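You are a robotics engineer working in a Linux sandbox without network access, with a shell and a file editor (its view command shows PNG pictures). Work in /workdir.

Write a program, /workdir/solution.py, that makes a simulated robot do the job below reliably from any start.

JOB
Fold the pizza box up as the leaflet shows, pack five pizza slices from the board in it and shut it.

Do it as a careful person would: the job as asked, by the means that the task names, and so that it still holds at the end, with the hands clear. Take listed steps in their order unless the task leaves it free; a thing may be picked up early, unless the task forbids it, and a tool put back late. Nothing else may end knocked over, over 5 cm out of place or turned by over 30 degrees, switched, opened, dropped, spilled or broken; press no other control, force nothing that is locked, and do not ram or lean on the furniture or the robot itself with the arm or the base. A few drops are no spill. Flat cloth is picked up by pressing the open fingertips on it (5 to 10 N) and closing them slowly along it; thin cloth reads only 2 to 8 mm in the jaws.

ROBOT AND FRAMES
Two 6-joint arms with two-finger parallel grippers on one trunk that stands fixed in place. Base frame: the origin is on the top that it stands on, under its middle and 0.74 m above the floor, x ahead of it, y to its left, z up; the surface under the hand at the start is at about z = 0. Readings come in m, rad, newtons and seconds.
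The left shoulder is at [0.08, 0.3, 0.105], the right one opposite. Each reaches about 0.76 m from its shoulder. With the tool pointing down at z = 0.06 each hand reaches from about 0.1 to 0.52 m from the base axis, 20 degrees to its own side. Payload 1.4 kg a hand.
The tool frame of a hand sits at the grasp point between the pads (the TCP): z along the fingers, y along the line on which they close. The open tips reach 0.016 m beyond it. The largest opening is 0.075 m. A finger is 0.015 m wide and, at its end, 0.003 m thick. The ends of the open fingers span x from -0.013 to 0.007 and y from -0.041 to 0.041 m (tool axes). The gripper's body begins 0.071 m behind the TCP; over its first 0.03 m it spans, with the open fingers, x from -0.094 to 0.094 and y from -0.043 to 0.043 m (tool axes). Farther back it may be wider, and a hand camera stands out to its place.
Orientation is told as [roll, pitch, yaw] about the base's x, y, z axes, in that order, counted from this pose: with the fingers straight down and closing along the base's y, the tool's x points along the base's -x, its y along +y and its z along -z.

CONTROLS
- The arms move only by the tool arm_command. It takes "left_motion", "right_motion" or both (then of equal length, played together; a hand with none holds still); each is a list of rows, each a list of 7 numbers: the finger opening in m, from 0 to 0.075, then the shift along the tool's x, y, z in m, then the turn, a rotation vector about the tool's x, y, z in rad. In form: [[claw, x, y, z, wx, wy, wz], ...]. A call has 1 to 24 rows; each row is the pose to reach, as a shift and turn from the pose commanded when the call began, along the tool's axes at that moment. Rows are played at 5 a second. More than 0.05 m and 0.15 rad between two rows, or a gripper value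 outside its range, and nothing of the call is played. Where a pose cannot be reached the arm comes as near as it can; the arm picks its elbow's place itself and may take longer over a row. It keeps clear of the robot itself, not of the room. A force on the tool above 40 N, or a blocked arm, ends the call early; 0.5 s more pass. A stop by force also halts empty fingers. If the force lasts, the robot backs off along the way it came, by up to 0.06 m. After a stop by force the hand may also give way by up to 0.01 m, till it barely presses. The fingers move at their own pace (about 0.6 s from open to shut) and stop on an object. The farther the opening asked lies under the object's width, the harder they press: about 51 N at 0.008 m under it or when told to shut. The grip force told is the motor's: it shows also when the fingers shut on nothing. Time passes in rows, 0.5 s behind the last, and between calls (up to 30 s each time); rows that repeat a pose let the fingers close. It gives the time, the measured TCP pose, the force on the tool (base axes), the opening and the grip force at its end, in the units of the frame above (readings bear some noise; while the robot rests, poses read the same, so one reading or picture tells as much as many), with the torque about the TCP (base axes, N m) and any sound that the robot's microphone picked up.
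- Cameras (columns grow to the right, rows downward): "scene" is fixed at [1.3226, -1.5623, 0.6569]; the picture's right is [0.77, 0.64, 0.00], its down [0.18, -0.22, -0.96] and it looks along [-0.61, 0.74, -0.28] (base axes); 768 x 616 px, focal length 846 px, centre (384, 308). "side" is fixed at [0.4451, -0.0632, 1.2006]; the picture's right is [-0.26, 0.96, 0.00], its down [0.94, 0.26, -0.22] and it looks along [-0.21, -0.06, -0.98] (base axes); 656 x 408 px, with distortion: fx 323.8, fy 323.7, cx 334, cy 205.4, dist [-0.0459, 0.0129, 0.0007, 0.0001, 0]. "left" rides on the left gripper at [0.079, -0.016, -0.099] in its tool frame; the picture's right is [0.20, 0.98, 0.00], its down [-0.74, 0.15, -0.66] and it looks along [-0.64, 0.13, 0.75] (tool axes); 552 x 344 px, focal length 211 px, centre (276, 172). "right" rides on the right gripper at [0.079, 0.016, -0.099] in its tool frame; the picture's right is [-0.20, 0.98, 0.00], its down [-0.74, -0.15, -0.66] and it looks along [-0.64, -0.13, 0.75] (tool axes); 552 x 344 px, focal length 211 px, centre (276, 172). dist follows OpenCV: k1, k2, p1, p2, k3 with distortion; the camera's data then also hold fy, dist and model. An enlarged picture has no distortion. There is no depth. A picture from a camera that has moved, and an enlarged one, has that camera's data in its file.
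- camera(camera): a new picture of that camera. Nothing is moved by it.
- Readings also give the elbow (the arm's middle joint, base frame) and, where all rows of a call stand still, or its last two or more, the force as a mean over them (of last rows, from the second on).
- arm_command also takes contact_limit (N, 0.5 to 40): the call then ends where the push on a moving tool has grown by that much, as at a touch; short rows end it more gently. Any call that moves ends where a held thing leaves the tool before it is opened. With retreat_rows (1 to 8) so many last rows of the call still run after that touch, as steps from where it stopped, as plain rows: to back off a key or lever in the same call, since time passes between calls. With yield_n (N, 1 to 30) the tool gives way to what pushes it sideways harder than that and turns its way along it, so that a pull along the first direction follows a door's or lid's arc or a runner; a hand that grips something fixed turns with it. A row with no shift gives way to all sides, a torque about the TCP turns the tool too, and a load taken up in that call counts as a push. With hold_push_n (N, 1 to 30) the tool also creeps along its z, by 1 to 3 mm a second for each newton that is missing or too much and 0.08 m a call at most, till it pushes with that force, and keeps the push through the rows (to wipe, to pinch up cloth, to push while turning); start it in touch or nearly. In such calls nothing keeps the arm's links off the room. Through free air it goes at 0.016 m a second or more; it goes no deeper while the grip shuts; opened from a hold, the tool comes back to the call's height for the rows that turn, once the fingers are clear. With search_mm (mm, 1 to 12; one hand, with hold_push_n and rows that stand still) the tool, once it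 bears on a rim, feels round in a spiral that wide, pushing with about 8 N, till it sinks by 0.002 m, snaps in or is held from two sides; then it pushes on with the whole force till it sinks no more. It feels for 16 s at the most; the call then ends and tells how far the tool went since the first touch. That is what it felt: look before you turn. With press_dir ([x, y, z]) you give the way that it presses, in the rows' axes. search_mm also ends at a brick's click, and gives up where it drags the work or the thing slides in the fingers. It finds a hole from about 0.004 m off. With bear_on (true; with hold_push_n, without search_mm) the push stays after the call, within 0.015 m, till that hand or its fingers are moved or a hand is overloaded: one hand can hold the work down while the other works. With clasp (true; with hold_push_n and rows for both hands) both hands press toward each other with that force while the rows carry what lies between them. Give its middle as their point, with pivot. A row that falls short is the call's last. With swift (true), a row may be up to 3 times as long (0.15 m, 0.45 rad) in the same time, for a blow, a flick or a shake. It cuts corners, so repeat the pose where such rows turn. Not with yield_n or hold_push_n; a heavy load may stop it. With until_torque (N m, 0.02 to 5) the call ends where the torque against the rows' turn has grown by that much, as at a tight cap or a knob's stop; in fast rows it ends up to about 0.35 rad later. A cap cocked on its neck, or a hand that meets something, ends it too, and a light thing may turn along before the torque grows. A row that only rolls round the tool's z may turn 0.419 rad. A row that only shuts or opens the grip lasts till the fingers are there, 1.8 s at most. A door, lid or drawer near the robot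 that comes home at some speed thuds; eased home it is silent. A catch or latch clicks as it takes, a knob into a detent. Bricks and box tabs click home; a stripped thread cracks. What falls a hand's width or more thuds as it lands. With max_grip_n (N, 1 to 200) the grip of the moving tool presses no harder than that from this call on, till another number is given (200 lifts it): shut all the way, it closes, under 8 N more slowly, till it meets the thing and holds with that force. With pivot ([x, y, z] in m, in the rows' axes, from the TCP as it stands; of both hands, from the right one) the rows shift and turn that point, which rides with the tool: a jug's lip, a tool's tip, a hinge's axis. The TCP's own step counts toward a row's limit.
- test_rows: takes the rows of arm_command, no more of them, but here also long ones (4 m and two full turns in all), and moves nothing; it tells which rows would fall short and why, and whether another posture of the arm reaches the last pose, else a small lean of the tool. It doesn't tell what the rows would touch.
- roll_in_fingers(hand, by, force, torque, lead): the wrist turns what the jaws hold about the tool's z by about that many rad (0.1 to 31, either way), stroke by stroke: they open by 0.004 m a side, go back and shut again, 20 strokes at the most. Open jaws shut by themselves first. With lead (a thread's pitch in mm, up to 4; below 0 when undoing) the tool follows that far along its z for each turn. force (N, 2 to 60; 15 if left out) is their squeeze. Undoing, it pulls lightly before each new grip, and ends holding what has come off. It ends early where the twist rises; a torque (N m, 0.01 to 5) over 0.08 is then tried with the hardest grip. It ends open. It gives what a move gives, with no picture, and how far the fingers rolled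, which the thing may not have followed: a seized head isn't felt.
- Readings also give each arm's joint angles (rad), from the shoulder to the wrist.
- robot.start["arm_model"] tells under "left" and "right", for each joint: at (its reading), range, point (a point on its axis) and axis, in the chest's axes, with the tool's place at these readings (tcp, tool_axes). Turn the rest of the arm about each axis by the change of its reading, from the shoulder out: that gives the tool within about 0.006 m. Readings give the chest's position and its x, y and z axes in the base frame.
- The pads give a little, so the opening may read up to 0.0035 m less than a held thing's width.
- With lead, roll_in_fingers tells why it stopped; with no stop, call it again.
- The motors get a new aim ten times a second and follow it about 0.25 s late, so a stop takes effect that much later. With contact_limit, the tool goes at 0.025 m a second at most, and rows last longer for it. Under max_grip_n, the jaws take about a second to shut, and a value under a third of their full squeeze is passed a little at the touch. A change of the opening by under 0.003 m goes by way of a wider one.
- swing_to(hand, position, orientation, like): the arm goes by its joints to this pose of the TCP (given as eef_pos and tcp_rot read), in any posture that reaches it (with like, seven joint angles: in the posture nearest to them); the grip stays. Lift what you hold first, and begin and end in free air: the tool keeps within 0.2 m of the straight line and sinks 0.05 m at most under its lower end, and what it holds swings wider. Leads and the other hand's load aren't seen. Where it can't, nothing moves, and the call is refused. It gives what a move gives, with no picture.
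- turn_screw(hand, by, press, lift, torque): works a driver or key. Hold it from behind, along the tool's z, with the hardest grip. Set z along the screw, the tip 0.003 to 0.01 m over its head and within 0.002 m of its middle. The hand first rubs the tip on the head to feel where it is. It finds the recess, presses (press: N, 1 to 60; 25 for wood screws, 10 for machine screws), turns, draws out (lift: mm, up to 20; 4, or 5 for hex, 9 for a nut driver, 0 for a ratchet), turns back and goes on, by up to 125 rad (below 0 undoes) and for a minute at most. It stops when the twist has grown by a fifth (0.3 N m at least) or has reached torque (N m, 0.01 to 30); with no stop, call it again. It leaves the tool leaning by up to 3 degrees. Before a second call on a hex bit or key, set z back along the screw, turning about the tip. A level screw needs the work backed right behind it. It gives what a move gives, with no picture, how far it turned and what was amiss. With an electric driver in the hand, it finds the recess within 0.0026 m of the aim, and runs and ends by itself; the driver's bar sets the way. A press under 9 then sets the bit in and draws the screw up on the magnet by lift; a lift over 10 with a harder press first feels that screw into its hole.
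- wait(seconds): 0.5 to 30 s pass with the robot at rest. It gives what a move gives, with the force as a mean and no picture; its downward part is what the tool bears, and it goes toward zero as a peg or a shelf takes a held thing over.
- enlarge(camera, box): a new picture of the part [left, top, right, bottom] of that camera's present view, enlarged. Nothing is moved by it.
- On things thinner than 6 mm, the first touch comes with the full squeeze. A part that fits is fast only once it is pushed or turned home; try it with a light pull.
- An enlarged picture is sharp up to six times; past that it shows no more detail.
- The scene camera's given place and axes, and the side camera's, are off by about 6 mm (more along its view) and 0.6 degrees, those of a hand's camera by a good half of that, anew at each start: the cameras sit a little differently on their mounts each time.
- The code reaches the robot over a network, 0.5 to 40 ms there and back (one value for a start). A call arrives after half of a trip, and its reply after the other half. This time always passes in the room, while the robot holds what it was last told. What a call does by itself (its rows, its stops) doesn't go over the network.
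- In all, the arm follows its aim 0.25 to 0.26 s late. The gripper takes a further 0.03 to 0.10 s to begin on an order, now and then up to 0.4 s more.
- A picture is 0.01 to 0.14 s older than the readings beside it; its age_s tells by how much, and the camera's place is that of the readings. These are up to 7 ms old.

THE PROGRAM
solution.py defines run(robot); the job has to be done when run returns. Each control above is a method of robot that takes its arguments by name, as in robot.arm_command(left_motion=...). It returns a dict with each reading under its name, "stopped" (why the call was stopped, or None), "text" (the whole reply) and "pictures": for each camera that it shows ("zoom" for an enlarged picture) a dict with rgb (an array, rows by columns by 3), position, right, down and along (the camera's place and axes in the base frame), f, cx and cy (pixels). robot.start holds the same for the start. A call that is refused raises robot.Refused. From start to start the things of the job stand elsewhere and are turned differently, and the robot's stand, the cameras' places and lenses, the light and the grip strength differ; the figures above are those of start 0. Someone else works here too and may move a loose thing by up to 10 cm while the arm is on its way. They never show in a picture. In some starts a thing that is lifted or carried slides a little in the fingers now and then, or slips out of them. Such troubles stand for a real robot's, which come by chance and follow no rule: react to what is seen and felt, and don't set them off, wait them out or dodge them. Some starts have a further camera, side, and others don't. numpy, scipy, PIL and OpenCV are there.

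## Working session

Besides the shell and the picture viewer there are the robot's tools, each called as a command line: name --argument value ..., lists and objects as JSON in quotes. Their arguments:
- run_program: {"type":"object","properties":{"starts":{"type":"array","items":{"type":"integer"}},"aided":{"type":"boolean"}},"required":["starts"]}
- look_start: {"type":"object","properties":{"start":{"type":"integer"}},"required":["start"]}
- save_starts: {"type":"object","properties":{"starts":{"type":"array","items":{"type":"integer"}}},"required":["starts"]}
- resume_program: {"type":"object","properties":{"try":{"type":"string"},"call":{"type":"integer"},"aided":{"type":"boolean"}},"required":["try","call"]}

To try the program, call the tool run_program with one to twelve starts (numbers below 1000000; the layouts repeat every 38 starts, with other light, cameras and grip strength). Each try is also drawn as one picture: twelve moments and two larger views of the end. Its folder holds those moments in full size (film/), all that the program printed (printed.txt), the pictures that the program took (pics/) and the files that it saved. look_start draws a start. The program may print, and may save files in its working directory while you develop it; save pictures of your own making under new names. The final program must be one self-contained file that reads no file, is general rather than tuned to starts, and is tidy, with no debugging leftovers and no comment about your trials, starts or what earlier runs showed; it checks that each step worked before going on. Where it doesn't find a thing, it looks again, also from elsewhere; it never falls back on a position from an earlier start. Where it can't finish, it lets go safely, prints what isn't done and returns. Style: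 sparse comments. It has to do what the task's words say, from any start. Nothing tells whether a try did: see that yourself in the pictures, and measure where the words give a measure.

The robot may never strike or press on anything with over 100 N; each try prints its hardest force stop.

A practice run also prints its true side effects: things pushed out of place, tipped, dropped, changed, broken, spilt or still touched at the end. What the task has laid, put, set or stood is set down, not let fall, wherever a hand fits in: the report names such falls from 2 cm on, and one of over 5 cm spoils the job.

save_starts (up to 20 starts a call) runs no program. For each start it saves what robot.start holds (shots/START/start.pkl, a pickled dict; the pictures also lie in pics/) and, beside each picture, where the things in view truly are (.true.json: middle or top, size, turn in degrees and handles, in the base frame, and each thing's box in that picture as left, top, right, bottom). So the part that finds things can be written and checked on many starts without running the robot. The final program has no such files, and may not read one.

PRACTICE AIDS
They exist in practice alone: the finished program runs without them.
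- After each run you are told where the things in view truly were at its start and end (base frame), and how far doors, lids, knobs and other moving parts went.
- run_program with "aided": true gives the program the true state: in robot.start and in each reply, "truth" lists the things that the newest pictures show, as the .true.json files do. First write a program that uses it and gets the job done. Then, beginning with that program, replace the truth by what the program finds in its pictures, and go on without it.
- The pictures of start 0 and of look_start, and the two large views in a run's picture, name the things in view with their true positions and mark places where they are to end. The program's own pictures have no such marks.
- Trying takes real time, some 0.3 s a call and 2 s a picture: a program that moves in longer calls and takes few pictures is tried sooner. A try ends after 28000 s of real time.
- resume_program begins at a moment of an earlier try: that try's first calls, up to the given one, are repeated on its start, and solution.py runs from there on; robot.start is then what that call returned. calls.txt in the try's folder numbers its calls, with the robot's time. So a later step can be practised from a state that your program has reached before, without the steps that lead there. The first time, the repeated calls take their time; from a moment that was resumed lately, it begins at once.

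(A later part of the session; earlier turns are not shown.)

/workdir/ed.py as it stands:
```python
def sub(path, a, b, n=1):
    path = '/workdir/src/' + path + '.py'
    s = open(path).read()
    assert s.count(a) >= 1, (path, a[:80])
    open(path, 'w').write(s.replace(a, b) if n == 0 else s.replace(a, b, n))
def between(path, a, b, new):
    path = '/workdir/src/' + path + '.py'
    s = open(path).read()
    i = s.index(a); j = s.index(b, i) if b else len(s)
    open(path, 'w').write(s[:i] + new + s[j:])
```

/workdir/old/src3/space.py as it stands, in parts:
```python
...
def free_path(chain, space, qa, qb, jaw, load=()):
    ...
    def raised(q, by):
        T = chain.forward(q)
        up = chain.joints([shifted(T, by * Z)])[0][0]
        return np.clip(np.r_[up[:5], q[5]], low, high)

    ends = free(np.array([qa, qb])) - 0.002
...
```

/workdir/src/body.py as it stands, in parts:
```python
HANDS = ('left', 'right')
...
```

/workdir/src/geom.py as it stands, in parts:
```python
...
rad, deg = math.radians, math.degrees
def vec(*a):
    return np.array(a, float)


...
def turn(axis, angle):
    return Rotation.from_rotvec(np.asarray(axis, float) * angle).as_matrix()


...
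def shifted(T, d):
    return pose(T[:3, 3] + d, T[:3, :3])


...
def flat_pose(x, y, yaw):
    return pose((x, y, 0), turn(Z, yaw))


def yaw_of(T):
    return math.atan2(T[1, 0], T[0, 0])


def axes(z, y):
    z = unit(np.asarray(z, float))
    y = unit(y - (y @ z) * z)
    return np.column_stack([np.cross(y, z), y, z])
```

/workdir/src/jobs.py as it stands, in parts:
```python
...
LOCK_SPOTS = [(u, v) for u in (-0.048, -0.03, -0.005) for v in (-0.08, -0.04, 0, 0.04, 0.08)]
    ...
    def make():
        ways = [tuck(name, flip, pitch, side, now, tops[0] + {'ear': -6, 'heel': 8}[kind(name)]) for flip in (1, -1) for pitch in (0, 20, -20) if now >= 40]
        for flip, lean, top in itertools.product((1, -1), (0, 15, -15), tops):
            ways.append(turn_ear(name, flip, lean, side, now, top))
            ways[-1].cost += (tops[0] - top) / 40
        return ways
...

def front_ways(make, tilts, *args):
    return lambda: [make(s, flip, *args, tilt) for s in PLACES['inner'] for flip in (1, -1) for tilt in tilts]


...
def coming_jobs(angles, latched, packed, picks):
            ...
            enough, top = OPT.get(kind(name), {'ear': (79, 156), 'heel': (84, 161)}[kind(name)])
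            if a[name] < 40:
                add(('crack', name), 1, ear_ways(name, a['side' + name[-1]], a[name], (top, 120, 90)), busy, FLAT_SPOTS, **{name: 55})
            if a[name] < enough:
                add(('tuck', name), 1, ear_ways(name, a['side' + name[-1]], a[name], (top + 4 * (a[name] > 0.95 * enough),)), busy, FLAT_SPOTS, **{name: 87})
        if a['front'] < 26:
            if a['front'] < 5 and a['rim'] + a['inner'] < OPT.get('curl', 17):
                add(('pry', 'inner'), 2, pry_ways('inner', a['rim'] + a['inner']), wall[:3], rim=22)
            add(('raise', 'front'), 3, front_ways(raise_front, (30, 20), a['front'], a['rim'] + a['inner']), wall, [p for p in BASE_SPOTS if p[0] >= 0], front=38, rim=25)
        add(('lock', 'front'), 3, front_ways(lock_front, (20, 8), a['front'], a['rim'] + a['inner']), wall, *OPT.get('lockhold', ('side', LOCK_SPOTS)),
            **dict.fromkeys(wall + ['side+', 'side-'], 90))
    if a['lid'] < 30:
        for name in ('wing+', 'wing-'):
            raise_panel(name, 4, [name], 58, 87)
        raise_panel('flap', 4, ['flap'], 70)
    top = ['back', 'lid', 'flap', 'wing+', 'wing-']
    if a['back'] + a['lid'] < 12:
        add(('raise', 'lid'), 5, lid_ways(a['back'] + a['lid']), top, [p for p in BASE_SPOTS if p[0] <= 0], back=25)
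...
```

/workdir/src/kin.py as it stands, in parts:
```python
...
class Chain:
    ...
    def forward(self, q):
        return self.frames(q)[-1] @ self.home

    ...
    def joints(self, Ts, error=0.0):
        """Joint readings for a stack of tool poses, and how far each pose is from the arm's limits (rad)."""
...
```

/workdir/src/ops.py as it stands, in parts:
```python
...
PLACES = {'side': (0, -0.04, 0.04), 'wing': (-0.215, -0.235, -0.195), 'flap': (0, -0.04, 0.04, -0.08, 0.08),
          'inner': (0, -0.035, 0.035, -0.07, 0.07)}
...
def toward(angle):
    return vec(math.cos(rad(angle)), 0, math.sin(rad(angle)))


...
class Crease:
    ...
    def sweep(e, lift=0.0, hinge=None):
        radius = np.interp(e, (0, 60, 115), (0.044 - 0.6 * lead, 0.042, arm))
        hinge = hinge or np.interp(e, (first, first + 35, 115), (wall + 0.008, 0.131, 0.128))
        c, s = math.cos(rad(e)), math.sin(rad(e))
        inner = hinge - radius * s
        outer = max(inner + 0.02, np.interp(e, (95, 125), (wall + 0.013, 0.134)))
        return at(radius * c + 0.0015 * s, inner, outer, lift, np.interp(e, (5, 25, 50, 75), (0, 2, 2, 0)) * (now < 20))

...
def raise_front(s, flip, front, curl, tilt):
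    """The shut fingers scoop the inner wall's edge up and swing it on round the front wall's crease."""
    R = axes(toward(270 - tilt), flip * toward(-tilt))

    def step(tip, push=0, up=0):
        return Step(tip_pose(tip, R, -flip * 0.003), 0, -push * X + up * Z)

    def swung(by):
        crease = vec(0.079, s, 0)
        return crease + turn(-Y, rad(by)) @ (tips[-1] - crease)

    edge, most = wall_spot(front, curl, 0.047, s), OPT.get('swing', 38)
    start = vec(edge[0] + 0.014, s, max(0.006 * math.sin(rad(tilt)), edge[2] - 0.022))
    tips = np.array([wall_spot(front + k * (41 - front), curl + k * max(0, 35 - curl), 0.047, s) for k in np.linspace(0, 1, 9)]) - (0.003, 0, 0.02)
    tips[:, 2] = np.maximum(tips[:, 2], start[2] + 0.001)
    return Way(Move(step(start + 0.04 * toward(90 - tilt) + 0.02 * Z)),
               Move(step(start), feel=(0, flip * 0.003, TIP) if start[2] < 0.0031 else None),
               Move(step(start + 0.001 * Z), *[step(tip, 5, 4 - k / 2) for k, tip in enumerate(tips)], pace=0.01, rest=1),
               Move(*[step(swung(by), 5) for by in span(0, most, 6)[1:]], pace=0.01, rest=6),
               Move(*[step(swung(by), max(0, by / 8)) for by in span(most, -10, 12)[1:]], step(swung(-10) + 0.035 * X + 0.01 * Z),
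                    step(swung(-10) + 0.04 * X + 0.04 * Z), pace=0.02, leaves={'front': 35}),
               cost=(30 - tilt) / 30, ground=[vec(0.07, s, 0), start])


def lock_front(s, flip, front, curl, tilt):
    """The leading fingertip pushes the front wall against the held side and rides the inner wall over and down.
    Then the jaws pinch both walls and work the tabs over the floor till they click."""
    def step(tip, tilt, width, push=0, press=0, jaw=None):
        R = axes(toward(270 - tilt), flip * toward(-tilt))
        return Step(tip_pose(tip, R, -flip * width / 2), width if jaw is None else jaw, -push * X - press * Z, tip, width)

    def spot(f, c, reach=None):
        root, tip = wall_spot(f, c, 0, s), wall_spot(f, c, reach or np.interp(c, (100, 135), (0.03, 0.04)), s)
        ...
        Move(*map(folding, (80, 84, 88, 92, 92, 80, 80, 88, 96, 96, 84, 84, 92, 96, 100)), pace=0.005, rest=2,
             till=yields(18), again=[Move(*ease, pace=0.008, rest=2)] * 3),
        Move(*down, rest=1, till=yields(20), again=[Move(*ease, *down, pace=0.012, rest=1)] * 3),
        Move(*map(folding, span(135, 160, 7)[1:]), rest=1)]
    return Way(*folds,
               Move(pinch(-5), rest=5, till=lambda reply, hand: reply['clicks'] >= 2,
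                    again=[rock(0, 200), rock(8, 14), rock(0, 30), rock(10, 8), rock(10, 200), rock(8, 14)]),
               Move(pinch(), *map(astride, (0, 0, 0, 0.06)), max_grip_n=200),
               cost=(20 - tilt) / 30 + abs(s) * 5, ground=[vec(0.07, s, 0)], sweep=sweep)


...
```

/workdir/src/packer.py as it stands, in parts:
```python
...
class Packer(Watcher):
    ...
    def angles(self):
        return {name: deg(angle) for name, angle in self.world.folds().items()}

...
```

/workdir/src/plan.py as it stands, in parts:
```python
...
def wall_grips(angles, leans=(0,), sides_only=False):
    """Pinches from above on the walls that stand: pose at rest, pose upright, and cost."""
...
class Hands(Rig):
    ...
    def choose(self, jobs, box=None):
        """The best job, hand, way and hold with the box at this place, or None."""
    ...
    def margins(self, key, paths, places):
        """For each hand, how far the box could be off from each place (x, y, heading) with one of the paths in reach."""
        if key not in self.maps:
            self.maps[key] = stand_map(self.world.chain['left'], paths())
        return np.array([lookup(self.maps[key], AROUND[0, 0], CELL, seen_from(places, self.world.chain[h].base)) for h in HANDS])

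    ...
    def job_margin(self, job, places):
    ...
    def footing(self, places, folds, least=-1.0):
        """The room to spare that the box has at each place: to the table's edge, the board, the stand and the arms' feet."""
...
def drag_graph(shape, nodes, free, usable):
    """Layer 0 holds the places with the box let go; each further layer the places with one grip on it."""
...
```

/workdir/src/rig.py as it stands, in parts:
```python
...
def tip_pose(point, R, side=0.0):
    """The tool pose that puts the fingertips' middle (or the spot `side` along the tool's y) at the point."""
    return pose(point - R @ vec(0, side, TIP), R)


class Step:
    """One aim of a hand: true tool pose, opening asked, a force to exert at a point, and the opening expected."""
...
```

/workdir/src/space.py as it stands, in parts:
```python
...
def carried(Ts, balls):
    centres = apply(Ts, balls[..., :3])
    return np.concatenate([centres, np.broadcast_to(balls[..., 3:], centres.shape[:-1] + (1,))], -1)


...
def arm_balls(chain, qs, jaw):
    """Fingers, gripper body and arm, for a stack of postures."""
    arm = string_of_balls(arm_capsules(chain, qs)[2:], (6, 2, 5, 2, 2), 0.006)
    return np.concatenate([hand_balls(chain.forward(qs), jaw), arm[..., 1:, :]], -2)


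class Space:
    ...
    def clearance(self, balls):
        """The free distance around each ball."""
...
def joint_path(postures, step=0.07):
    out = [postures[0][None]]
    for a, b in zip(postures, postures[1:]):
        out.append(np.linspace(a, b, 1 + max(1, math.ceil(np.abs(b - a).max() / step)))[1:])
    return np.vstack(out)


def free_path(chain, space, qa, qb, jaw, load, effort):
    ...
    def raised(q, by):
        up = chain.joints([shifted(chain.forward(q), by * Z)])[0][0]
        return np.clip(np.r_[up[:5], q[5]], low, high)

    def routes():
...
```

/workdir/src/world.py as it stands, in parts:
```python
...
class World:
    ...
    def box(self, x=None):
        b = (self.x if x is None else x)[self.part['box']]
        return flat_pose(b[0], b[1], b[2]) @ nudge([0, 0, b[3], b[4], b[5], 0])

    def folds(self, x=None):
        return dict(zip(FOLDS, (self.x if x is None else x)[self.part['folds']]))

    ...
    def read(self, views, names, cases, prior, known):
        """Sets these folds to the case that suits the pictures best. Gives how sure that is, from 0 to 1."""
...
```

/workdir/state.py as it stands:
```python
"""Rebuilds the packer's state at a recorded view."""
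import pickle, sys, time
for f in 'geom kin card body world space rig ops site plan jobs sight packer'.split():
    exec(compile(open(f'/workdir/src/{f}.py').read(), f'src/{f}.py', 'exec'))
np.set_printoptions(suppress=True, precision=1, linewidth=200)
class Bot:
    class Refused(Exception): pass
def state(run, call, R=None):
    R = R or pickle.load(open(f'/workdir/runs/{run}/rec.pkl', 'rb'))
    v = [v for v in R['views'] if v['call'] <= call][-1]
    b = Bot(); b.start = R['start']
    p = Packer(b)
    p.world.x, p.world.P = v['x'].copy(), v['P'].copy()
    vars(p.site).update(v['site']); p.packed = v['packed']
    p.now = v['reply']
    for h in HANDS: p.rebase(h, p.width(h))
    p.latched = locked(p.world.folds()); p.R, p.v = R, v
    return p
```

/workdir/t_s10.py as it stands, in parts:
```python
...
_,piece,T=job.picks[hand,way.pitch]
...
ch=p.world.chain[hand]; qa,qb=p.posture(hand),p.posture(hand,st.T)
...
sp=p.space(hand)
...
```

```bash
cd /workdir && cat >> t_s10.py <<'E'
low, high = ch.range[:, 0] + 0.1, ch.range[:, 1] - 0.1
def raised(q, by):
    up = ch.joints([shifted(ch.forward(q), by * Z)])[0][0]
    return np.clip(np.r_[up[:5], q[5]], low, high)
def ev(route):
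    qs=joint_path([qa,*route,qb])
    b=np.concatenate([arm_balls(ch,qs,0.04),carried(ch.forward(qs),load)],-2)
    return round(ch.joints(ch.forward(qs))[1].min(),2), round(sp.clearance(b).min()*1e3)
for top in (0.08, 0.11, 0.15, 0.2, 0.26):
    r=[raised(q, max(0.0, top - ch.forward(q)[2, 3])) for q in (qa, qb)]
    print(top,ev(r),np.degrees(r).round().tolist(),[round(ch.forward(q)[2,3],3) for q in r])
for by in (0.03,0.06,0.1):
    r=[raised(qa+s*(qb-qa),by) for s in (0.35,0.7)]
    print(by,ev(r),np.degrees(r).round().tolist(),[round(ch.forward(q)[2,3],3) for q in r])
for by in (0.1,0.2,0.3):
    r=[qa+s*(qb-qa)-by*np.array([0,1,0,0,0,0]) for s in (0.2,0.8)]
    print('sh',by,ev(r),np.degrees(r).round().tolist(),[round(ch.forward(q)[2,3],3) for q in r])
E
python3 t_s10.py | tail -11; grep -n "def joints" -A32 src/kin.py
```

```text
0.08 (np.float64(0.15), -12) [[-1.0, 53.0, 36.0, 70.0, 110.0, 45.0], [61.0, 46.0, 46.0, 74.0, 65.0, -61.0]] [np.float64(0.086), np.float64(0.096)]
0.11 (np.float64(-0.23), -11) [[-1.0, 62.0, 14.0, 82.0, 110.0, 45.0], [61.0, 48.0, 40.0, 79.0, 65.0, -61.0]] [np.float64(0.112), np.float64(0.11)]
0.15 (np.float64(-0.25), 23) [[-1.0, 58.0, 14.0, 82.0, 110.0, 45.0], [61.0, 57.0, 14.0, 82.0, 65.0, -61.0]] [np.float64(0.146), np.float64(0.161)]
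0.2 (np.float64(-0.25), 31) [[-1.0, 54.0, 14.0, 82.0, 110.0, 45.0], [61.0, 53.0, 14.0, 82.0, 65.0, -61.0]] [np.float64(0.184), np.float64(0.201)]
0.26 (np.float64(-0.25), 31) [[-1.0, 49.0, 14.0, 82.0, 110.0, 45.0], [61.0, 48.0, 14.0, 82.0, 65.0, -61.0]] [np.float64(0.225), np.float64(0.242)]
0.03 (np.float64(-0.24), 0) [[21.0, 61.0, 14.0, 82.0, 95.0, 8.0], [42.0, 54.0, 25.0, 82.0, 79.0, -29.0]] [np.float64(0.119), np.float64(0.121)]
0.06 (np.float64(-0.25), 25) [[21.0, 58.0, 14.0, 82.0, 95.0, 8.0], [42.0, 57.0, 14.0, 82.0, 79.0, -29.0]] [np.float64(0.144), np.float64(0.152)]
0.1 (np.float64(-0.25), 31) [[21.0, 54.0, 14.0, 82.0, 95.0, 8.0], [42.0, 54.0, 14.0, 82.0, 79.0, -29.0]] [np.float64(0.175), np.float64(0.183)]
sh 0.1 (np.float64(0.15), 12) [[11.0, 46.0, 38.0, 71.0, 101.0, 24.0], [48.0, 42.0, 44.0, 73.0, 74.0, -40.0]] [np.float64(0.134), np.float64(0.138)]
sh 0.2 (np.float64(0.15), 31) [[11.0, 41.0, 38.0, 71.0, 101.0, 24.0], [48.0, 36.0, 44.0, 73.0, 74.0, -40.0]] [np.float64(0.183), np.float64(0.185)]
sh 0.3 (np.float64(0.15), 31) [[11.0, 35.0, 38.0, 71.0, 101.0, 24.0], [48.0, 31.0, 44.0, 73.0, 74.0, -40.0]] [np.float64(0.231), np.float64(0.23)]
54:    def joints(self, Ts, error=0.0):
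55-        """Joint readings for a stack of tool poses, and how far each pose is from the arm's limits (rad)."""
56-        Ts = np.asarray(Ts)
57-        R = Ts[:, :3, :3]
58-        w = Ts[:, :3, 3] + R @ self.wrist
59-        d = w[:, :2] - self.base
60-        yaw = np.arctan2(d[:, 1], d[:, 0])
61-        out = np.column_stack([np.cos(yaw), np.sin(yaw), 0 * yaw])
62-        side = np.cross(Z, out)
63-        z = R[:, :, 2]
64-        lean = np.arcsin(np.clip((z * side).sum(1), -1, 1))
65-        pitch = np.arctan2((z * out).sum(1), z[:, 2]) % (2 * math.pi)
66-        z0 = self.rest @ self.home[:3, 2]
67-        swing = pitch - math.atan2(z0[0], z0[2]) % (2 * math.pi)
68-        a, b, c = self.links
69-        reach = w[:, 2] + 1j * np.hypot(*d.T) - c * np.exp(1j * swing) - self.shoulder
70-        cos = (np.abs(reach) ** 2 - abs(a) ** 2 - abs(b) ** 2) / (2 * abs(a) * abs(b))
71-        bend = np.arccos(np.clip(cos, -1, 1))
72-        d3 = bend - np.angle(b / a)
73-        d2 = np.angle(reach / (a + b * np.exp(1j * d3)))
74-        q = np.empty((len(Ts), 6))
75-        q[:, 0] = self.sign[0] * wrap(yaw - self.yaw0)
76-        q[:, 1] = self.at[1] + d2
77-        q[:, 2] = self.at[2] + d3
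78-        q[:, 3] = self.at[3] + wrap(swing - d2 - d3)
79-        q[:, 4] = self.at[4] + np.sign(self.tilt_axis[0]) * (lean - math.asin(z0[1]))
80-        x = np.cross(side, z)
81-        x /= np.maximum(np.linalg.norm(x, axis=1, keepdims=True), 1e-9)
82-        roll = np.arctan2((np.cross(x, R[:, :, 0]) * z).sum(1), (x * R[:, :, 0]).sum(1))
83-        x0, h0 = unit(np.cross(Y, z0)), self.rest @ self.home[:3, 0]
84-        roll -= math.atan2(np.cross(x0, h0) @ z0, x0 @ h0)
85-        q[:, 5] = wrap(self.at[5] + np.sign(self.roll_axis @ z0) * roll)
86-        q -= error
```

```bash
cd /workdir && mkdir -p old && cp -r src old/v048a && python3 - <<'E'
from ed import *
sub('space','''        up = chain.joints([shifted(chain.forward(q), by * Z)])[0][0]
        return np.clip(np.r_[up[:5], q[5]], low, high)
''','''        T = chain.forward(q)
        (up,), (spare,) = chain.joints([shifted(T, by * Z)])
        return np.clip(up if spare > 0.1 else q - (0, by / np.linalg.norm(T[:2, 3] - chain.base), 0, 0, 0, 0), low, high)
''')
E
python3 t_s10.py | sed -n 5p
cat > t_s8.py <<'E'
exec(open('state.py').read())
p=state('047_start8',231)
print(p.v['call'],p.v['job'],{k:round(a) for k,a in p.angles().items()}, p.world.x[:3]*[1e3,1e3,57.3])
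print('table',p.site.table[:2,3]*1e3,deg(yaw_of(p.site.table)),p.site.half*1e3,'board',p.site.board[:2,3]*1e3,deg(yaw_of(p.site.board)))
jobs=p.jobs(); job=jobs[0]; print(job.name,job.holds,len(job.ways),len(job.grips))
w=p.world
print('footing',p.footing(w.x[None,:3],w.folds())*1e3)
x, y, heading = w.x[:3]
grid = np.stack(np.meshgrid(x + 0.02 * np.arange(-int((x - 0.08) / 0.02), (0.6 - x) / 0.02), y + 0.02 * np.arange(-int((y + 0.6) / 0.02), (0.6 - y) / 0.02), heading + np.radians(np.arange(0, 360, 10)), indexing='ij'), -1)
places = grid.reshape(-1, 3)
origin = np.argmin(np.abs(places - w.x[:3]).sum(1))
least = np.minimum(0, p.footing(places[[origin]], w.folds())[0] - 0.003)
free = p.footing(places, w.folds(), least)
nodes = np.nonzero((free >= least).all(1))[0]
places, free, origin = places[nodes], free[nodes], np.searchsorted(nodes, origin)
grips = [g for g in wall_grips(job.angles) if g[2] < 0.03]
print(len(nodes),len(grips))
usable = np.vstack([p.margins(up.round(2).tobytes(), lambda: [np.array([up, shifted(up, 0.045 * Z)])], places) for _, up, _ in grips]) > 0
print('usable here',usable[:,origin].astype(int))
effort, before = csgraph.dijkstra(drag_graph(grid.shape[:3], nodes, free, usable), directed=False, indices=origin, return_predecessors=True)
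ok=np.isfinite(effort[:len(places)]); print('reachable',ok.sum())
for holds in (job.holds,('side',LOCK_SPOTS)):
    job.holds=holds
    m=p.job_margin(job,places); print('margin>0',(m>0).sum(),((m>0)&ok).sum())
    idx=np.nonzero((m>0)&ok)[0]; idx=idx[np.argsort(-m[idx])]
    for i in idx[::max(1,len(idx)//14)]:
        B=flat_pose(*places[i]); p.here=w.box()
        n=[sum(bool(p.sweep(h,job,way,B)) for way in job.ways) for h in HANDS]
        print((places[i]*[1e3,1e3,57.3]).round(),round(m[i]*1e3),n,bool(p.choose([job],B)))
E
python3 t_s8.py
```

```text
True
231 ('raise', 'front') {'front': 38, 'rim': 25, 'inner': -3, 'back': 0, 'lid': 0, 'flap': 0, 'side+': 79, 'ear+': 83, 'heel+': 86, 'wing+': 0, 'side-': 81, 'ear-': 85, 'heel-': 87, 'wing-': 0} [ 347.7 -320.3  102.7]
table [-256. -324.] 0.0 [740. 672.] board [292.8  42.8] 106.0
('lock', 'front') ('side',) 20 63
footing [[ 56.3 128.4 138.5  75.3]]
1702 4
usable here [0 1 0 1 0 1 0 1]
reachable 1690
margin>0 7 7
[ 328. -260.  163.] 14 [0, 2] False
[ 268. -220.  453.] 8 [0, 3] False
[ 288. -220.  453.] 8 [0, 3] False
[ 268. -200.  103.] 8 [0, 3] False
[ 288. -200.  103.] 8 [0, 3] False
[ 308. -260.  163.] 8 [0, 2] False
[ 308. -200.  103.] 8 [0, 3] False
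margin>0 7 7
[ 328. -260.  163.] 14 [0, 2] False
[ 268. -200.  103.] 11 [0, 3] False
[ 288. -220.  453.] 8 [0, 3] False
[ 268. -220.  453.] 8 [0, 3] False
[ 288. -200.  103.] 8 [0, 3] False
[ 308. -260.  163.] 8 [0, 2] False
[ 308. -200.  103.] 8 [0, 3] False
```

View /workdir/runs/047_start8/film.png

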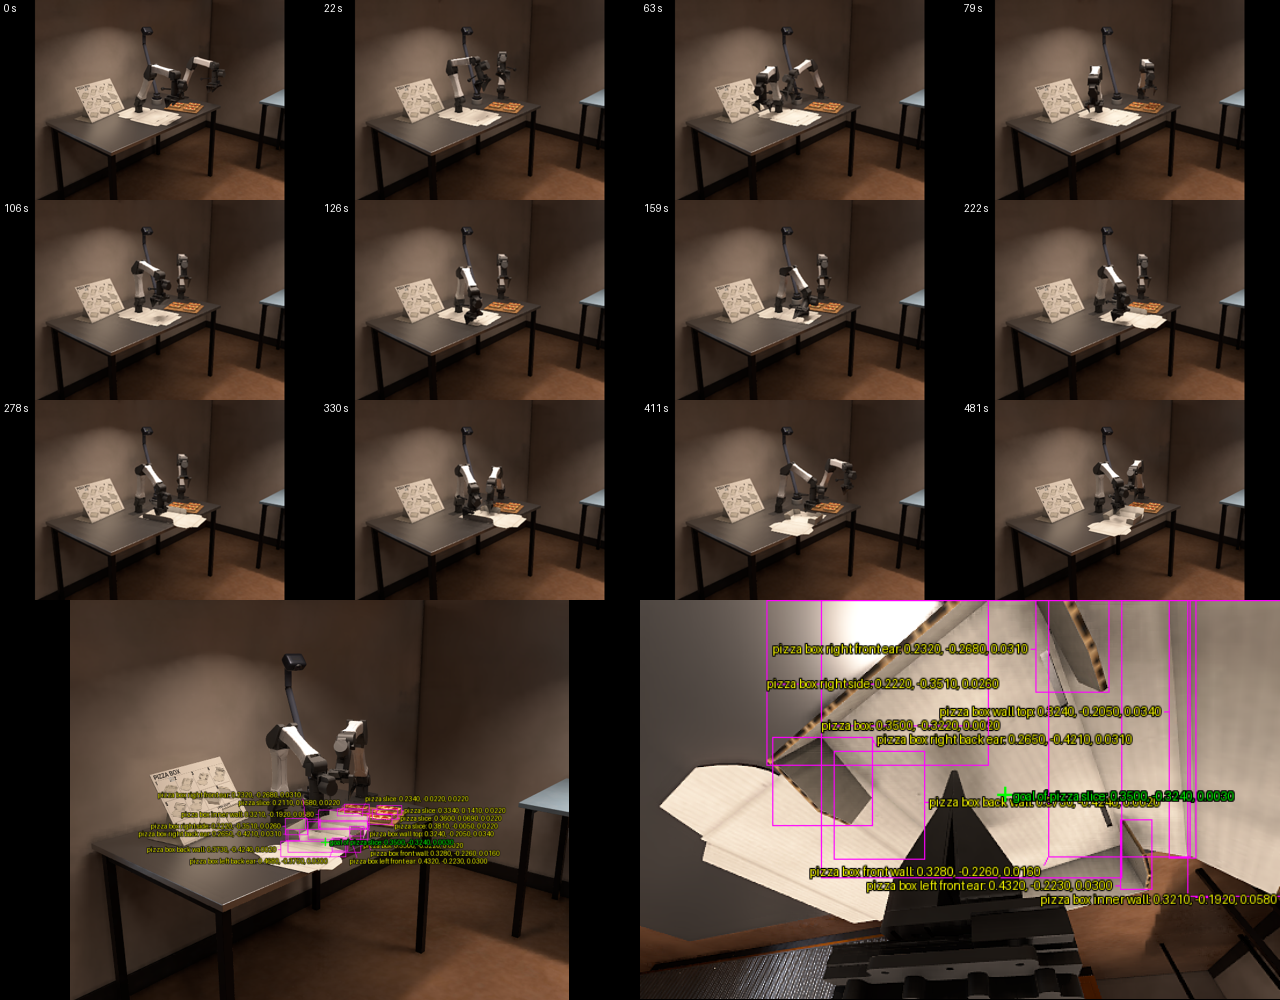

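```bash
cd /workdir && python3 - <<'E'
from ed import *
sub('ops','''def lock_front(s, flip, front, curl, tilt):''','''def lock_front(s, flip, front, curl, tilt, slant):''')
sub('ops','''        R = axes(toward(270 - tilt), flip * toward(-tilt))
        return Step(tip_pose(tip, R, -flip * width / 2), width if jaw is None else jaw, -push * X - press * Z, tip, width)''','''        R = turn(toward(-tilt), rad(slant)) @ axes(toward(270 - tilt), flip * toward(-tilt))
        return Step(tip_pose(tip, R, -flip * width / 2), width if jaw is None else jaw, -push * X - press * Z, tip, width)''')
sub('ops','''cost=(20 - tilt) / 30 + abs(s) * 5, ground=[vec(0.07, s, 0)], sweep=sweep)''','''cost=(20 - tilt) / 30 + abs(s) * 5 + abs(slant) / 20, ground=[vec(0.07, s, 0)], sweep=sweep)''')
sub('jobs','''def front_ways(make, tilts, *args):
    return lambda: [make(s, flip, *args, tilt) for s in PLACES['inner'] for flip in (1, -1) for tilt in tilts]''','''def front_ways(make, front, curl, *leans):
    return lambda: [make(s, flip, front, curl, *lean) for s in PLACES['inner'] for flip in (1, -1) for lean in itertools.product(*leans)]''')
sub('jobs','''front_ways(raise_front, (30, 20), a['front'], a['rim'] + a['inner'])''','''front_ways(raise_front, a['front'], a['rim'] + a['inner'], (30, 20))''')
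sub('jobs','''front_ways(lock_front, (20, 8), a['front'], a['rim'] + a['inner'])''','''front_ways(lock_front, a['front'], a['rim'] + a['inner'], (20, 8), (0, 14, -14, 26, -26))''')
E
time python3 t_s8.py
```

```text
231 ('raise', 'front') {'front': 38, 'rim': 25, 'inner': -3, 'back': 0, 'lid': 0, 'flap': 0, 'side+': 79, 'ear+': 83, 'heel+': 86, 'wing+': 0, 'side-': 81, 'ear-': 85, 'heel-': 87, 'wing-': 0} [ 347.7 -320.3  102.7]
table [-256. -324.] 0.0 [740. 672.] board [292.8  42.8] 106.0
('lock', 'front') ('side',) 84 63
footing [[ 56.3 128.4 138.5  75.3]]
1702 4
usable here [0 1 0 1 0 1 0 1]
reachable 1690
margin>0 53 53
[ 268. -220.  453.] 38 [6, 13] True
[ 328. -240.  183.] 35 [2, 0] True
[ 288. -280.  183.] 22 [0, 0] False
[ 308. -200.  103.] 22 [7, 16] False
[ 288. -200.  103.] 22 [15, 18] True
[ 328. -200.  103.] 22 [4, 13] False
[ 368. -240.  423.] 14 [1, 0] True
[ 348. -260.  423.] 14 [1, 4] True
[ 348. -240.  433.] 14 [1, 7] True
[ 308. -280.  183.] 8 [0, 0] False
[ 268. -240.  453.] 8 [3, 13] True
[ 328. -260.  193.] 8 [0, 0] False
[ 308. -220.  103.] 8 [0, 14] False
[ 328. -220.  453.] 8 [2, 12] True
[ 368. -260.  423.] 8 [1, 3] True
[ 368. -220.  443.] 8 [2, 8] True
[ 388. -240.  413.] 8 [2, 0] True
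[ 388. -220.  443.] 8 [1, 6] False
margin>0 53 53
[ 268. -220.  453.] 38 [6, 13] True
[ 328. -240.  183.] 35 [2, 0] True
[ 288. -280.  183.] 22 [0, 0] False
[ 308. -200.  103.] 22 [7, 16] True
[ 288. -200.  103.] 22 [15, 18] True
[ 328. -200.  103.] 22 [4, 13] True
[ 368. -240.  423.] 14 [1, 0] True
[ 348. -260.  423.] 14 [1, 4] True
[ 348. -240.  433.] 14 [1, 7] True
[ 308. -280.  183.] 8 [0, 0] False
[ 268. -240.  453.] 8 [3, 13] True
[ 328. -260.  193.] 8 [0, 0] False
[ 308. -220.  103.] 8 [0, 14] False
[ 328. -220.  453.] 8 [2, 12] True
[ 368. -260.  423.] 8 [1, 3] True
[ 368. -220.  443.] 8 [2, 8] True
[ 388. -240.  413.] 8 [2, 0] True
[ 388. -220.  443.] 8 [1, 6] True
real	1m34.731s
user	1m34.761s
sys	0m0.152s
```

```bash
cd /workdir && cat src/sight.py | sed -n 1,400p; grep -n "^def \|^class \|    def " src/world.py; grep -n "CHAINS\|LOCKED" src/*.py | head
```

```text
class Plan:
    """A level raster in a frame's x and y, onto which pictures are laid."""

    def __init__(self, frame, low, high, cell, height=0.0):
        self.frame, self.low, self.cell = frame, vec(*low), cell
        self.xy = np.stack(np.meshgrid(*[np.arange(a, b + cell / 2, cell) for a, b in zip(low, high)], indexing='ij'), -1)
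        self.points = apply(frame, np.insert(self.xy, 2, height, 2))

    def lay(self, world, view):
        """The log colours of the cells, and which of them are in sight."""
        uv, depth = view.project(world.eye(view), self.points)
        colour = view.sample(view.log, uv)
        seen = ~np.isnan(colour[..., 0]) & (depth > 0.04) & (view.sample(world.robot_mask(view), uv, 1) == 0)
        return np.nan_to_num(colour, nan=4.0), seen


    def fall(self, value, seen, blur):
        """The direction in which a value drops from cell to cell, as complex numbers of up to unit size."""
        g = -(ndimage.gaussian_filter(value, 0.7, (1, 0)) + 1j * ndimage.gaussian_filter(value, 0.7, (0, 1)))
        return ndimage.gaussian_filter(g / (np.abs(g) + 0.07) * ndimage.binary_erosion(seen, iterations=2), blur / self.cell)

    def match(self, field, spots, weights, headings):
        """How well a pattern of weights at spots (x + iy) suits the field, for each heading and each cell as its origin."""
        shape = [fft.next_fast_len(n + int(np.abs(spots).max() / self.cell)) for n in field.shape]
        spectrum, out = fft.fft2(field, shape), []
        for spin in np.exp(1j * np.asarray(headings)):
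            kernel, p = np.zeros(shape, np.complex64), np.round(spots * spin / self.cell)
            np.add.at(kernel, (p.real.astype(int), p.imag.astype(int)), weights * (spin if np.iscomplexobj(weights) else 1))
            out.append(fft.ifft2(spectrum * fft.fft2(kernel).conj()).real[:field.shape[0], :field.shape[1]])
        return np.array(out)

    def peaks(self, score, headings, apart):
        """The best places in turn, as score and pose, each this far from those before it."""
        best, which = score.max(0), score.argmax(0)
        while best.max() > -np.inf:
            i = np.unravel_index(best.argmax(), best.shape)
            yield best[i], self.frame @ flat_pose(*self.xy[i], headings[which[i]])
            best[np.linalg.norm(self.xy - self.xy[i], axis=2) < apart] = -np.inf


def warmth(colour):
    return colour[..., 0] - colour[..., 2]


def outline_places(world, views, plan, value, outline, normals, headings):
    """Places where the value drops outward all along this outline."""
    field, count, spots, normals = 0, 1, outline @ (1, 1j), normals @ (1, 1j)
    for view in views:
        colour, seen = plan.lay(world, view)
        weight = 0.5 if view.camera == 'scene' else 1
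        field, count = field + weight * plan.fall(value(colour), seen, 0.012 if view.camera in HANDS else 0.008), count + weight * seen
    sides = [np.round(np.angle(normals) / rad(90)) % 4 == k for k in range(4)]
    score = sum(np.sqrt(np.maximum(plan.match(field / count, spots[side], normals[side], headings) / side.sum(), 0) + 0.01) for side in sides)
    return plan.peaks(score, headings, 0.05)


def blank_places(world, views):
    beyond = MARK_XY + 0.012 * MARK_NORMAL
    rim = ~np.any([inside(panel['outline'], beyond) for panel in PANELS.values()], 0)
    plan, headings = Plan(np.eye(4), (-0.3, -0.9), (0.95, 0.9), 0.008), np.radians(np.arange(0, 360, 4))
    for cameras, count in ((['scene'], 3), (HANDS, 2), (['side'], 1)):
        if group := [view for view in views if view.camera in cameras]:
            places = outline_places(world, group, plan, lambda colour: colour.mean(2), MARK_XY[rim], MARK_NORMAL[rim], headings)
            yield from (T for _, T in itertools.islice(places, count))


def find_blank(world, views):
    """Searches the table for the flat blank, either way round. Tells whether it was found."""
    before = world.state(views)
    for T in blank_places(world, views):
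        results = []
        for flip in (0, math.pi):
            world.put_box(T @ about(-0.066 * X, Z, flip), 0.015, 0.05)
            shown = sorted(views, key=lambda view: -np.abs(world.odds(view, world.marks(view))).sum() * (1 + (view.camera not in HANDS)))
            results.append((sum(settle(world, [view])[1] for view in shown[:4]), world.state(views), shown[4:]))
            world.restore(before)
        merit, state, rest = max(results, key=lambda r: r[0])
        if merit > 200:
            world.restore(state)
            for view in rest:
                settle(world, [view])
            return True
    return False


def find_board(world, views, near):
    """The board, whose middle lies near this point."""
    s = np.linspace(-0.95, 0.95, 40)
    outline = np.array([(k, t)[::d] for d in (1, -1) for k in (1, -1) for t in s])
    plan = Plan(pose((*near[:2], 0)), (-0.34, -0.34), (0.34, 0.34), 0.004, BOARD[2] * 0.7)
    places = outline_places(world, views, plan, warmth, outline * BOARD[:2], np.trunc(outline), np.radians(np.arange(0, 180, 2)))
    return next(T for _, T in places if np.linalg.norm(T[:2, 3] - near[:2]) < 0.16)


def _topping():
    """Spots on and around a slice's top, their yellowness (cheese, sauce, crust, sausage), and how alike all slices are there."""
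    x, y = (a.ravel() for a in np.meshgrid(np.arange(-28, 29, 2), np.arange(-62, 63, 2)))
    sausage = np.minimum(np.hypot(x, y + 26), np.hypot(x, y - 8))
    value = np.select([(np.abs(x) > 21) | (np.abs(y) > 53), y > 39, y > 33, sausage < 13.5], [0, 0.15, -0.4, -0.6], 0.28)
    return (x + 1j * y) / 1000, value - value.mean(), np.select([sausage < 9, sausage < 17], [0.3, 0.05], 1)


SPOTS, TOPPING, ALIKE = _topping()


def yellowness(colour):
    return np.clip(colour @ (-1, 2, -1), -0.7, 0.4)


def slice_fit(view, eye, T):
    """How like a slice the picture is at this place (up to 1), and how much of the place is in sight."""
    uv, depth = view.project(eye, apply(T, np.column_stack([SPOTS.real, SPOTS.imag, 0 * ALIKE + SLICE[2]]))[None])
    colour = view.sample(view.log, uv)[0]
    seen = ~np.isnan(colour[:, 0]) & (depth[0] > 0.03) & (view.sample(view.hidden, uv, 1)[0] == 0)
    if seen.mean() < 0.3:
        return 0, 0
    cov = np.cov(yellowness(colour[seen]) + 0.3 * colour[seen, 1], TOPPING[seen], aweights=ALIKE[seen])
    return cov[0, 1] / np.sqrt((cov[0, 0] + 0.004) * cov[1, 1] + 1e-9), seen.mean()


def find_slices(world, view, near, half, ground):
    """The slices that this view shows lying at this height around a point: worth of the sighting, and pose."""
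    plan = Plan(pose((*near[:2], ground)), (-half, -half), (half, half), 0.004, SLICE[2])
    colour, seen = plan.lay(world, view)
    red = ndimage.binary_opening(seen & (yellowness(colour) < -0.25) & (colour[..., 0] - colour[..., 1] > 0.4), np.ones((3, 3)))
    if not red.any():
        return []
    plan = Plan(plan.frame, plan.xy[red].min(0) - 0.06, plan.xy[red].max(0) + 0.06, 0.004, SLICE[2])
    colour, seen = plan.lay(world, view)
    found, eye, headings = [], world.eye(view), np.radians(np.arange(0, 360, 12))
    for score, T in itertools.islice(plan.peaks(plan.match(yellowness(colour) * seen, SPOTS, TOPPING, headings), headings, 0.036), 10):
        if score < 0.25 * TOPPING @ TOPPING:
            break
        fits = [optimize.minimize(lambda p: -slice_fit(view, eye, T @ flat_pose(*p))[0], start, method='Nelder-Mead',
                                  options=dict(initial_simplex=start + np.diag([0.003, 0.003, 0.08, 0])[:, :3], xatol=0.01, fatol=0.002))
                for start in (vec(0, 0, 0), vec(0, -0.018, math.pi))]
        T = T @ flat_pose(*min(fits, key=lambda fit: fit.fun).x)
        like, seen = slice_fit(view, eye, T)
        if like > 0.5 and seen > 0.5:
            found.append((like * seen, T))
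    return distinct(found)


def distinct(sightings):
    kept = []
    for worth, T in sorted(sightings, key=lambda s: -s[0]):
        if all(outside(U, SLICE, T[:3, 3]) > 0.012 for _, U in kept):
            kept.append((worth, T))
    return kept


def find_table(world, views, board):
    """The rectangle around the robot that is as grey as its top, with the warmer floor outside."""
    plan = Plan(np.eye(4), (-1, -1), (1, 1), 0.008)
    votes, count = np.zeros((2, *plan.xy.shape[:2]))
    near = (np.linalg.norm(plan.xy - (0.1, 0), axis=2) < 0.5)
    for view in views:
        colour, seen = plan.lay(world, view)
        seen &= (np.linalg.norm(plan.xy, axis=2) < 0.9) & (plan.xy[..., 0] > -0.1) & (outside(board, BOARD, plan.xy) > 0.02)
        if (seen & near).sum() > 50:
            warm = ndimage.median_filter(warmth(colour), 3)
            grey = min(0.25, np.percentile(warm[seen & near], 30))
            weight = seen * (0.4 if view.camera == 'scene' else 1)
            votes, count = votes + weight * np.clip((grey + 0.17 - warm) / 0.1, -1, 1), count + weight
    votes = votes / (count + 0.3) + 0.5 * (outside(board, BOARD, plan.xy) < 0.02)
    middle, best = len(votes) // 2, (-np.inf,)
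    for yaw in np.radians(np.arange(-45, 45, 1.5)):
        at = (plan.xy @ turn(Z, yaw)[:2, :2].T - plan.low) / plan.cell
        turned = ndimage.map_coordinates(votes, np.moveaxis(at, 2, 0), order=1)
        edges = np.array([[middle - 12, middle + 12]] * 2)
        for axis in (1, 0) * 3:
            sums = np.cumsum(np.moveaxis(turned, axis, 0)[:, slice(*edges[1 - axis])].sum(1) + 0.01)
            edges[axis] = np.argmin(sums[:middle - 10]) + 1, middle + 11 + np.argmax(sums[middle + 10:])
        best = max(best, (turned[slice(*edges[0]), slice(*edges[1])].sum(), yaw, (edges - 0.5) * plan.cell - 1), key=lambda b: b[0])
    _, yaw, edges = best
    return flat_pose(0, 0, yaw) @ pose((*edges.mean(1), 0)), np.diff(edges)[:, 0] / 2


CHAINS = [('front', 'rim', 'inner'), ('back', 'lid')] + [(name,) for name in FOLDS if name[-1] in '+-' or name == 'flap']


def fold_cases(names):
    if len(names) == 1:
        return np.radians(np.arange(-1.5, 120, 1.5))[:, None]
    if len(names) == 2:
        return np.radians([(back, lid) for back in range(0, 97, 6) for lid in range(-6, 102, 2)])
    loose = [(front, rim, curl - rim) for front in range(0, 95, 3) for curl in range(0, 128, 4) for rim in [min(curl, 25 + curl / 5)]]
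    return np.radians(loose + [[LOCKED[name] for name in names]])


def settle(world, views, known=NAMES):
    """Fits the box to the views, leaving out those that don't agree with it. Gives the ones that do, and their merit."""
    before = world.state(views)
    while views:
        world.fit(views, known)
        merit = [world.merit(view, known) for view in views]
        if min(merit) > 0:
            return views, sum(merit)
        world.restore(before)
        views = [view for view, m in zip(views, merit) if m > min(merit)]
    return [], 0


def best_of(world, views, attempts):
    """Tries each of these: a shift of the box, how far it may be off, and the panels to go by. Keeps the best fit."""
    before, results = world.state(views), []
    for move, shift, known in attempts:
        world.x[:3] += move
        world.loosen(shift, 4 * shift)
        results.append((*settle(world, views, known), world.state(views)))
        world.restore(before)
    good, merit, state = max(results, key=lambda r: r[1])
    if good:
        world.restore(state)
    return good, merit


ROUND_ABOUT = [vec(0.07 * math.cos(a), 0.07 * math.sin(a), 0) for a in np.radians(np.arange(0, 360, 60))] + [0.3 * Z, -0.3 * Z]


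def study(world, views, likely, doubtful, wide=False):
    """Finds the box in the views and reads the doubtful folds, given sets of likely angles.
    Gives how sure each chain of folds is, or None if the box wasn't found."""
    chains = [names for names in CHAINS if set(names) & set(doubtful)]
    known = [name for name in NAMES if name not in branch(*sum(chains, ()))]
    good, merit = best_of(world, views, [(0, 0.008, known)])
    if merit < 80 or len(good) < len(views):
        good, merit = best_of(world, views, [(0, 0.008 * (not good), known), (0, 0.008, NAMES), (0, 0.025, known)])
    for moves, choices in (([0], (NAMES, lying(world.folds()))), (ROUND_ABOUT * wide, (known,)), (ROUND_ABOUT * wide, (NAMES,))):
        if moves and not good:
            good = best_of(world, views, [(move, 0.03, panels) for move in moves for panels in choices])[0]
    if not good:
        return None
    odds, sure = dict(zip(NAMES, world.agreement(good, known))), {}
    todo = [names for names in CHAINS if names in chains or sum(odds[name] for name in names) < -12]
    for k, names in enumerate(todo):
        if names[0] in LOCKED and locked(world.folds()) and not (names == CHAINS[0] and names in chains):
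            continue
        cases, before = fold_cases(names), world.state()
        off = np.min([np.abs(np.cumsum(cases - [folds[name] for name in names], 1)).max(1) for folds in likely], 0)
        unread = branch(*sum((later for later in todo[k + 1:] if later in chains), ()))
        sure[names] = world.read(good, names, cases, -np.minimum(off / 0.2, 5), [name for name in NAMES if name not in unread])
        world.scores[names] = world.last
        if names not in chains and sure[names] < 0.9:
            world.restore(before)
        if locked(world.folds()):
            world.latch()
    if todo:
        world.fit(good)
    return sure
3:def nudge(x):
7:def read_pose(reply, hand):
11:def read_joints(reply, hand):
15:def weight_torques(chain, q):
29:class View:
32:    def __init__(self, camera, picture, reply):
50:    def gradient(self):
53:    def project(self, eye, points):
57:    def within(self, uv, margin=0):
60:    def sample(self, image, uv, outside=np.nan):
66:class World:
74:    def __init__(self, start):
84:    def box(self, x=None):
88:    def folds(self, x=None):
91:    def fold(self, name):
94:    def index(self, name):
97:    def assume(self, i, value, spread):
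102:    def state(self, views=()):
105:    def restore(self, state):
110:    def put_box(self, T, shift=0.01, twist=0.03):
113:    def latch(self):
117:    def loosen(self, shift, twist):
121:    def joint_error(self, hand, tau, x):
128:    def tool(self, hand, reply, x=None, tau=None):
136:    def felt(self, hand, reply, spot, height, spread):
148:    def motor_joints(self, hand, Ts):
154:    def reach(self, hand, Ts):
160:    def eye(self, view, x=None, slip=None):
169:    def robot_mask(self, view):
174:    def draw_robot(self, view):
197:    def frames(self, x=None, angles=None):
201:    def marks(self, view, known=NAMES, angles=None, shown=None):
241:    def evidence(self, view, m, reach):
265:    def tan(view, m, line):
271:    def odds(self, view, m, reach=1, fresh=1.0):
287:    def merit(self, view, known=NAMES):
293:    def agreement(self, views, known=NAMES):
297:    def read(self, views, names, cases, prior, known):
319:    def slopes(self, view, m):
321:        def pixels(frames, eye):
339:    def fit(self, views, known=NAMES):
383:    def climb(A, strength, weight, reach, z, steps):
src/card.py:60:LOCKED = {'front': 89.5, 'rim': 83, 'inner': 96, 'side+': 89.5, 'side-': 89.5, 'ear+': 90, 'ear-': 90}
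src/packer.py:153:            if not (name in LOCKED and locked(w.folds())):
src/packer.py:258:        chain = next((names for names in CHAINS if panel in names), ())
src/sight.py:181:CHAINS = [('front', 'rim', 'inner'), ('back', 'lid')] + [(name,) for name in FOLDS if name[-1] in '+-' or name == 'flap']
src/sight.py:190:    return np.radians(loose + [[LOCKED[name] for name in names]])
src/sight.py:226:    chains = [names for names in CHAINS if set(names) & set(doubtful)]
src/sight.py:237:    todo = [names for names in CHAINS if names in chains or sum(odds[name] for name in names) < -12]
src/sight.py:239:        if names[0] in LOCKED and locked(world.folds()) and not (names == CHAINS[0] and names in chains):
src/world.py:114:        for name, angle in LOCKED.items():
```

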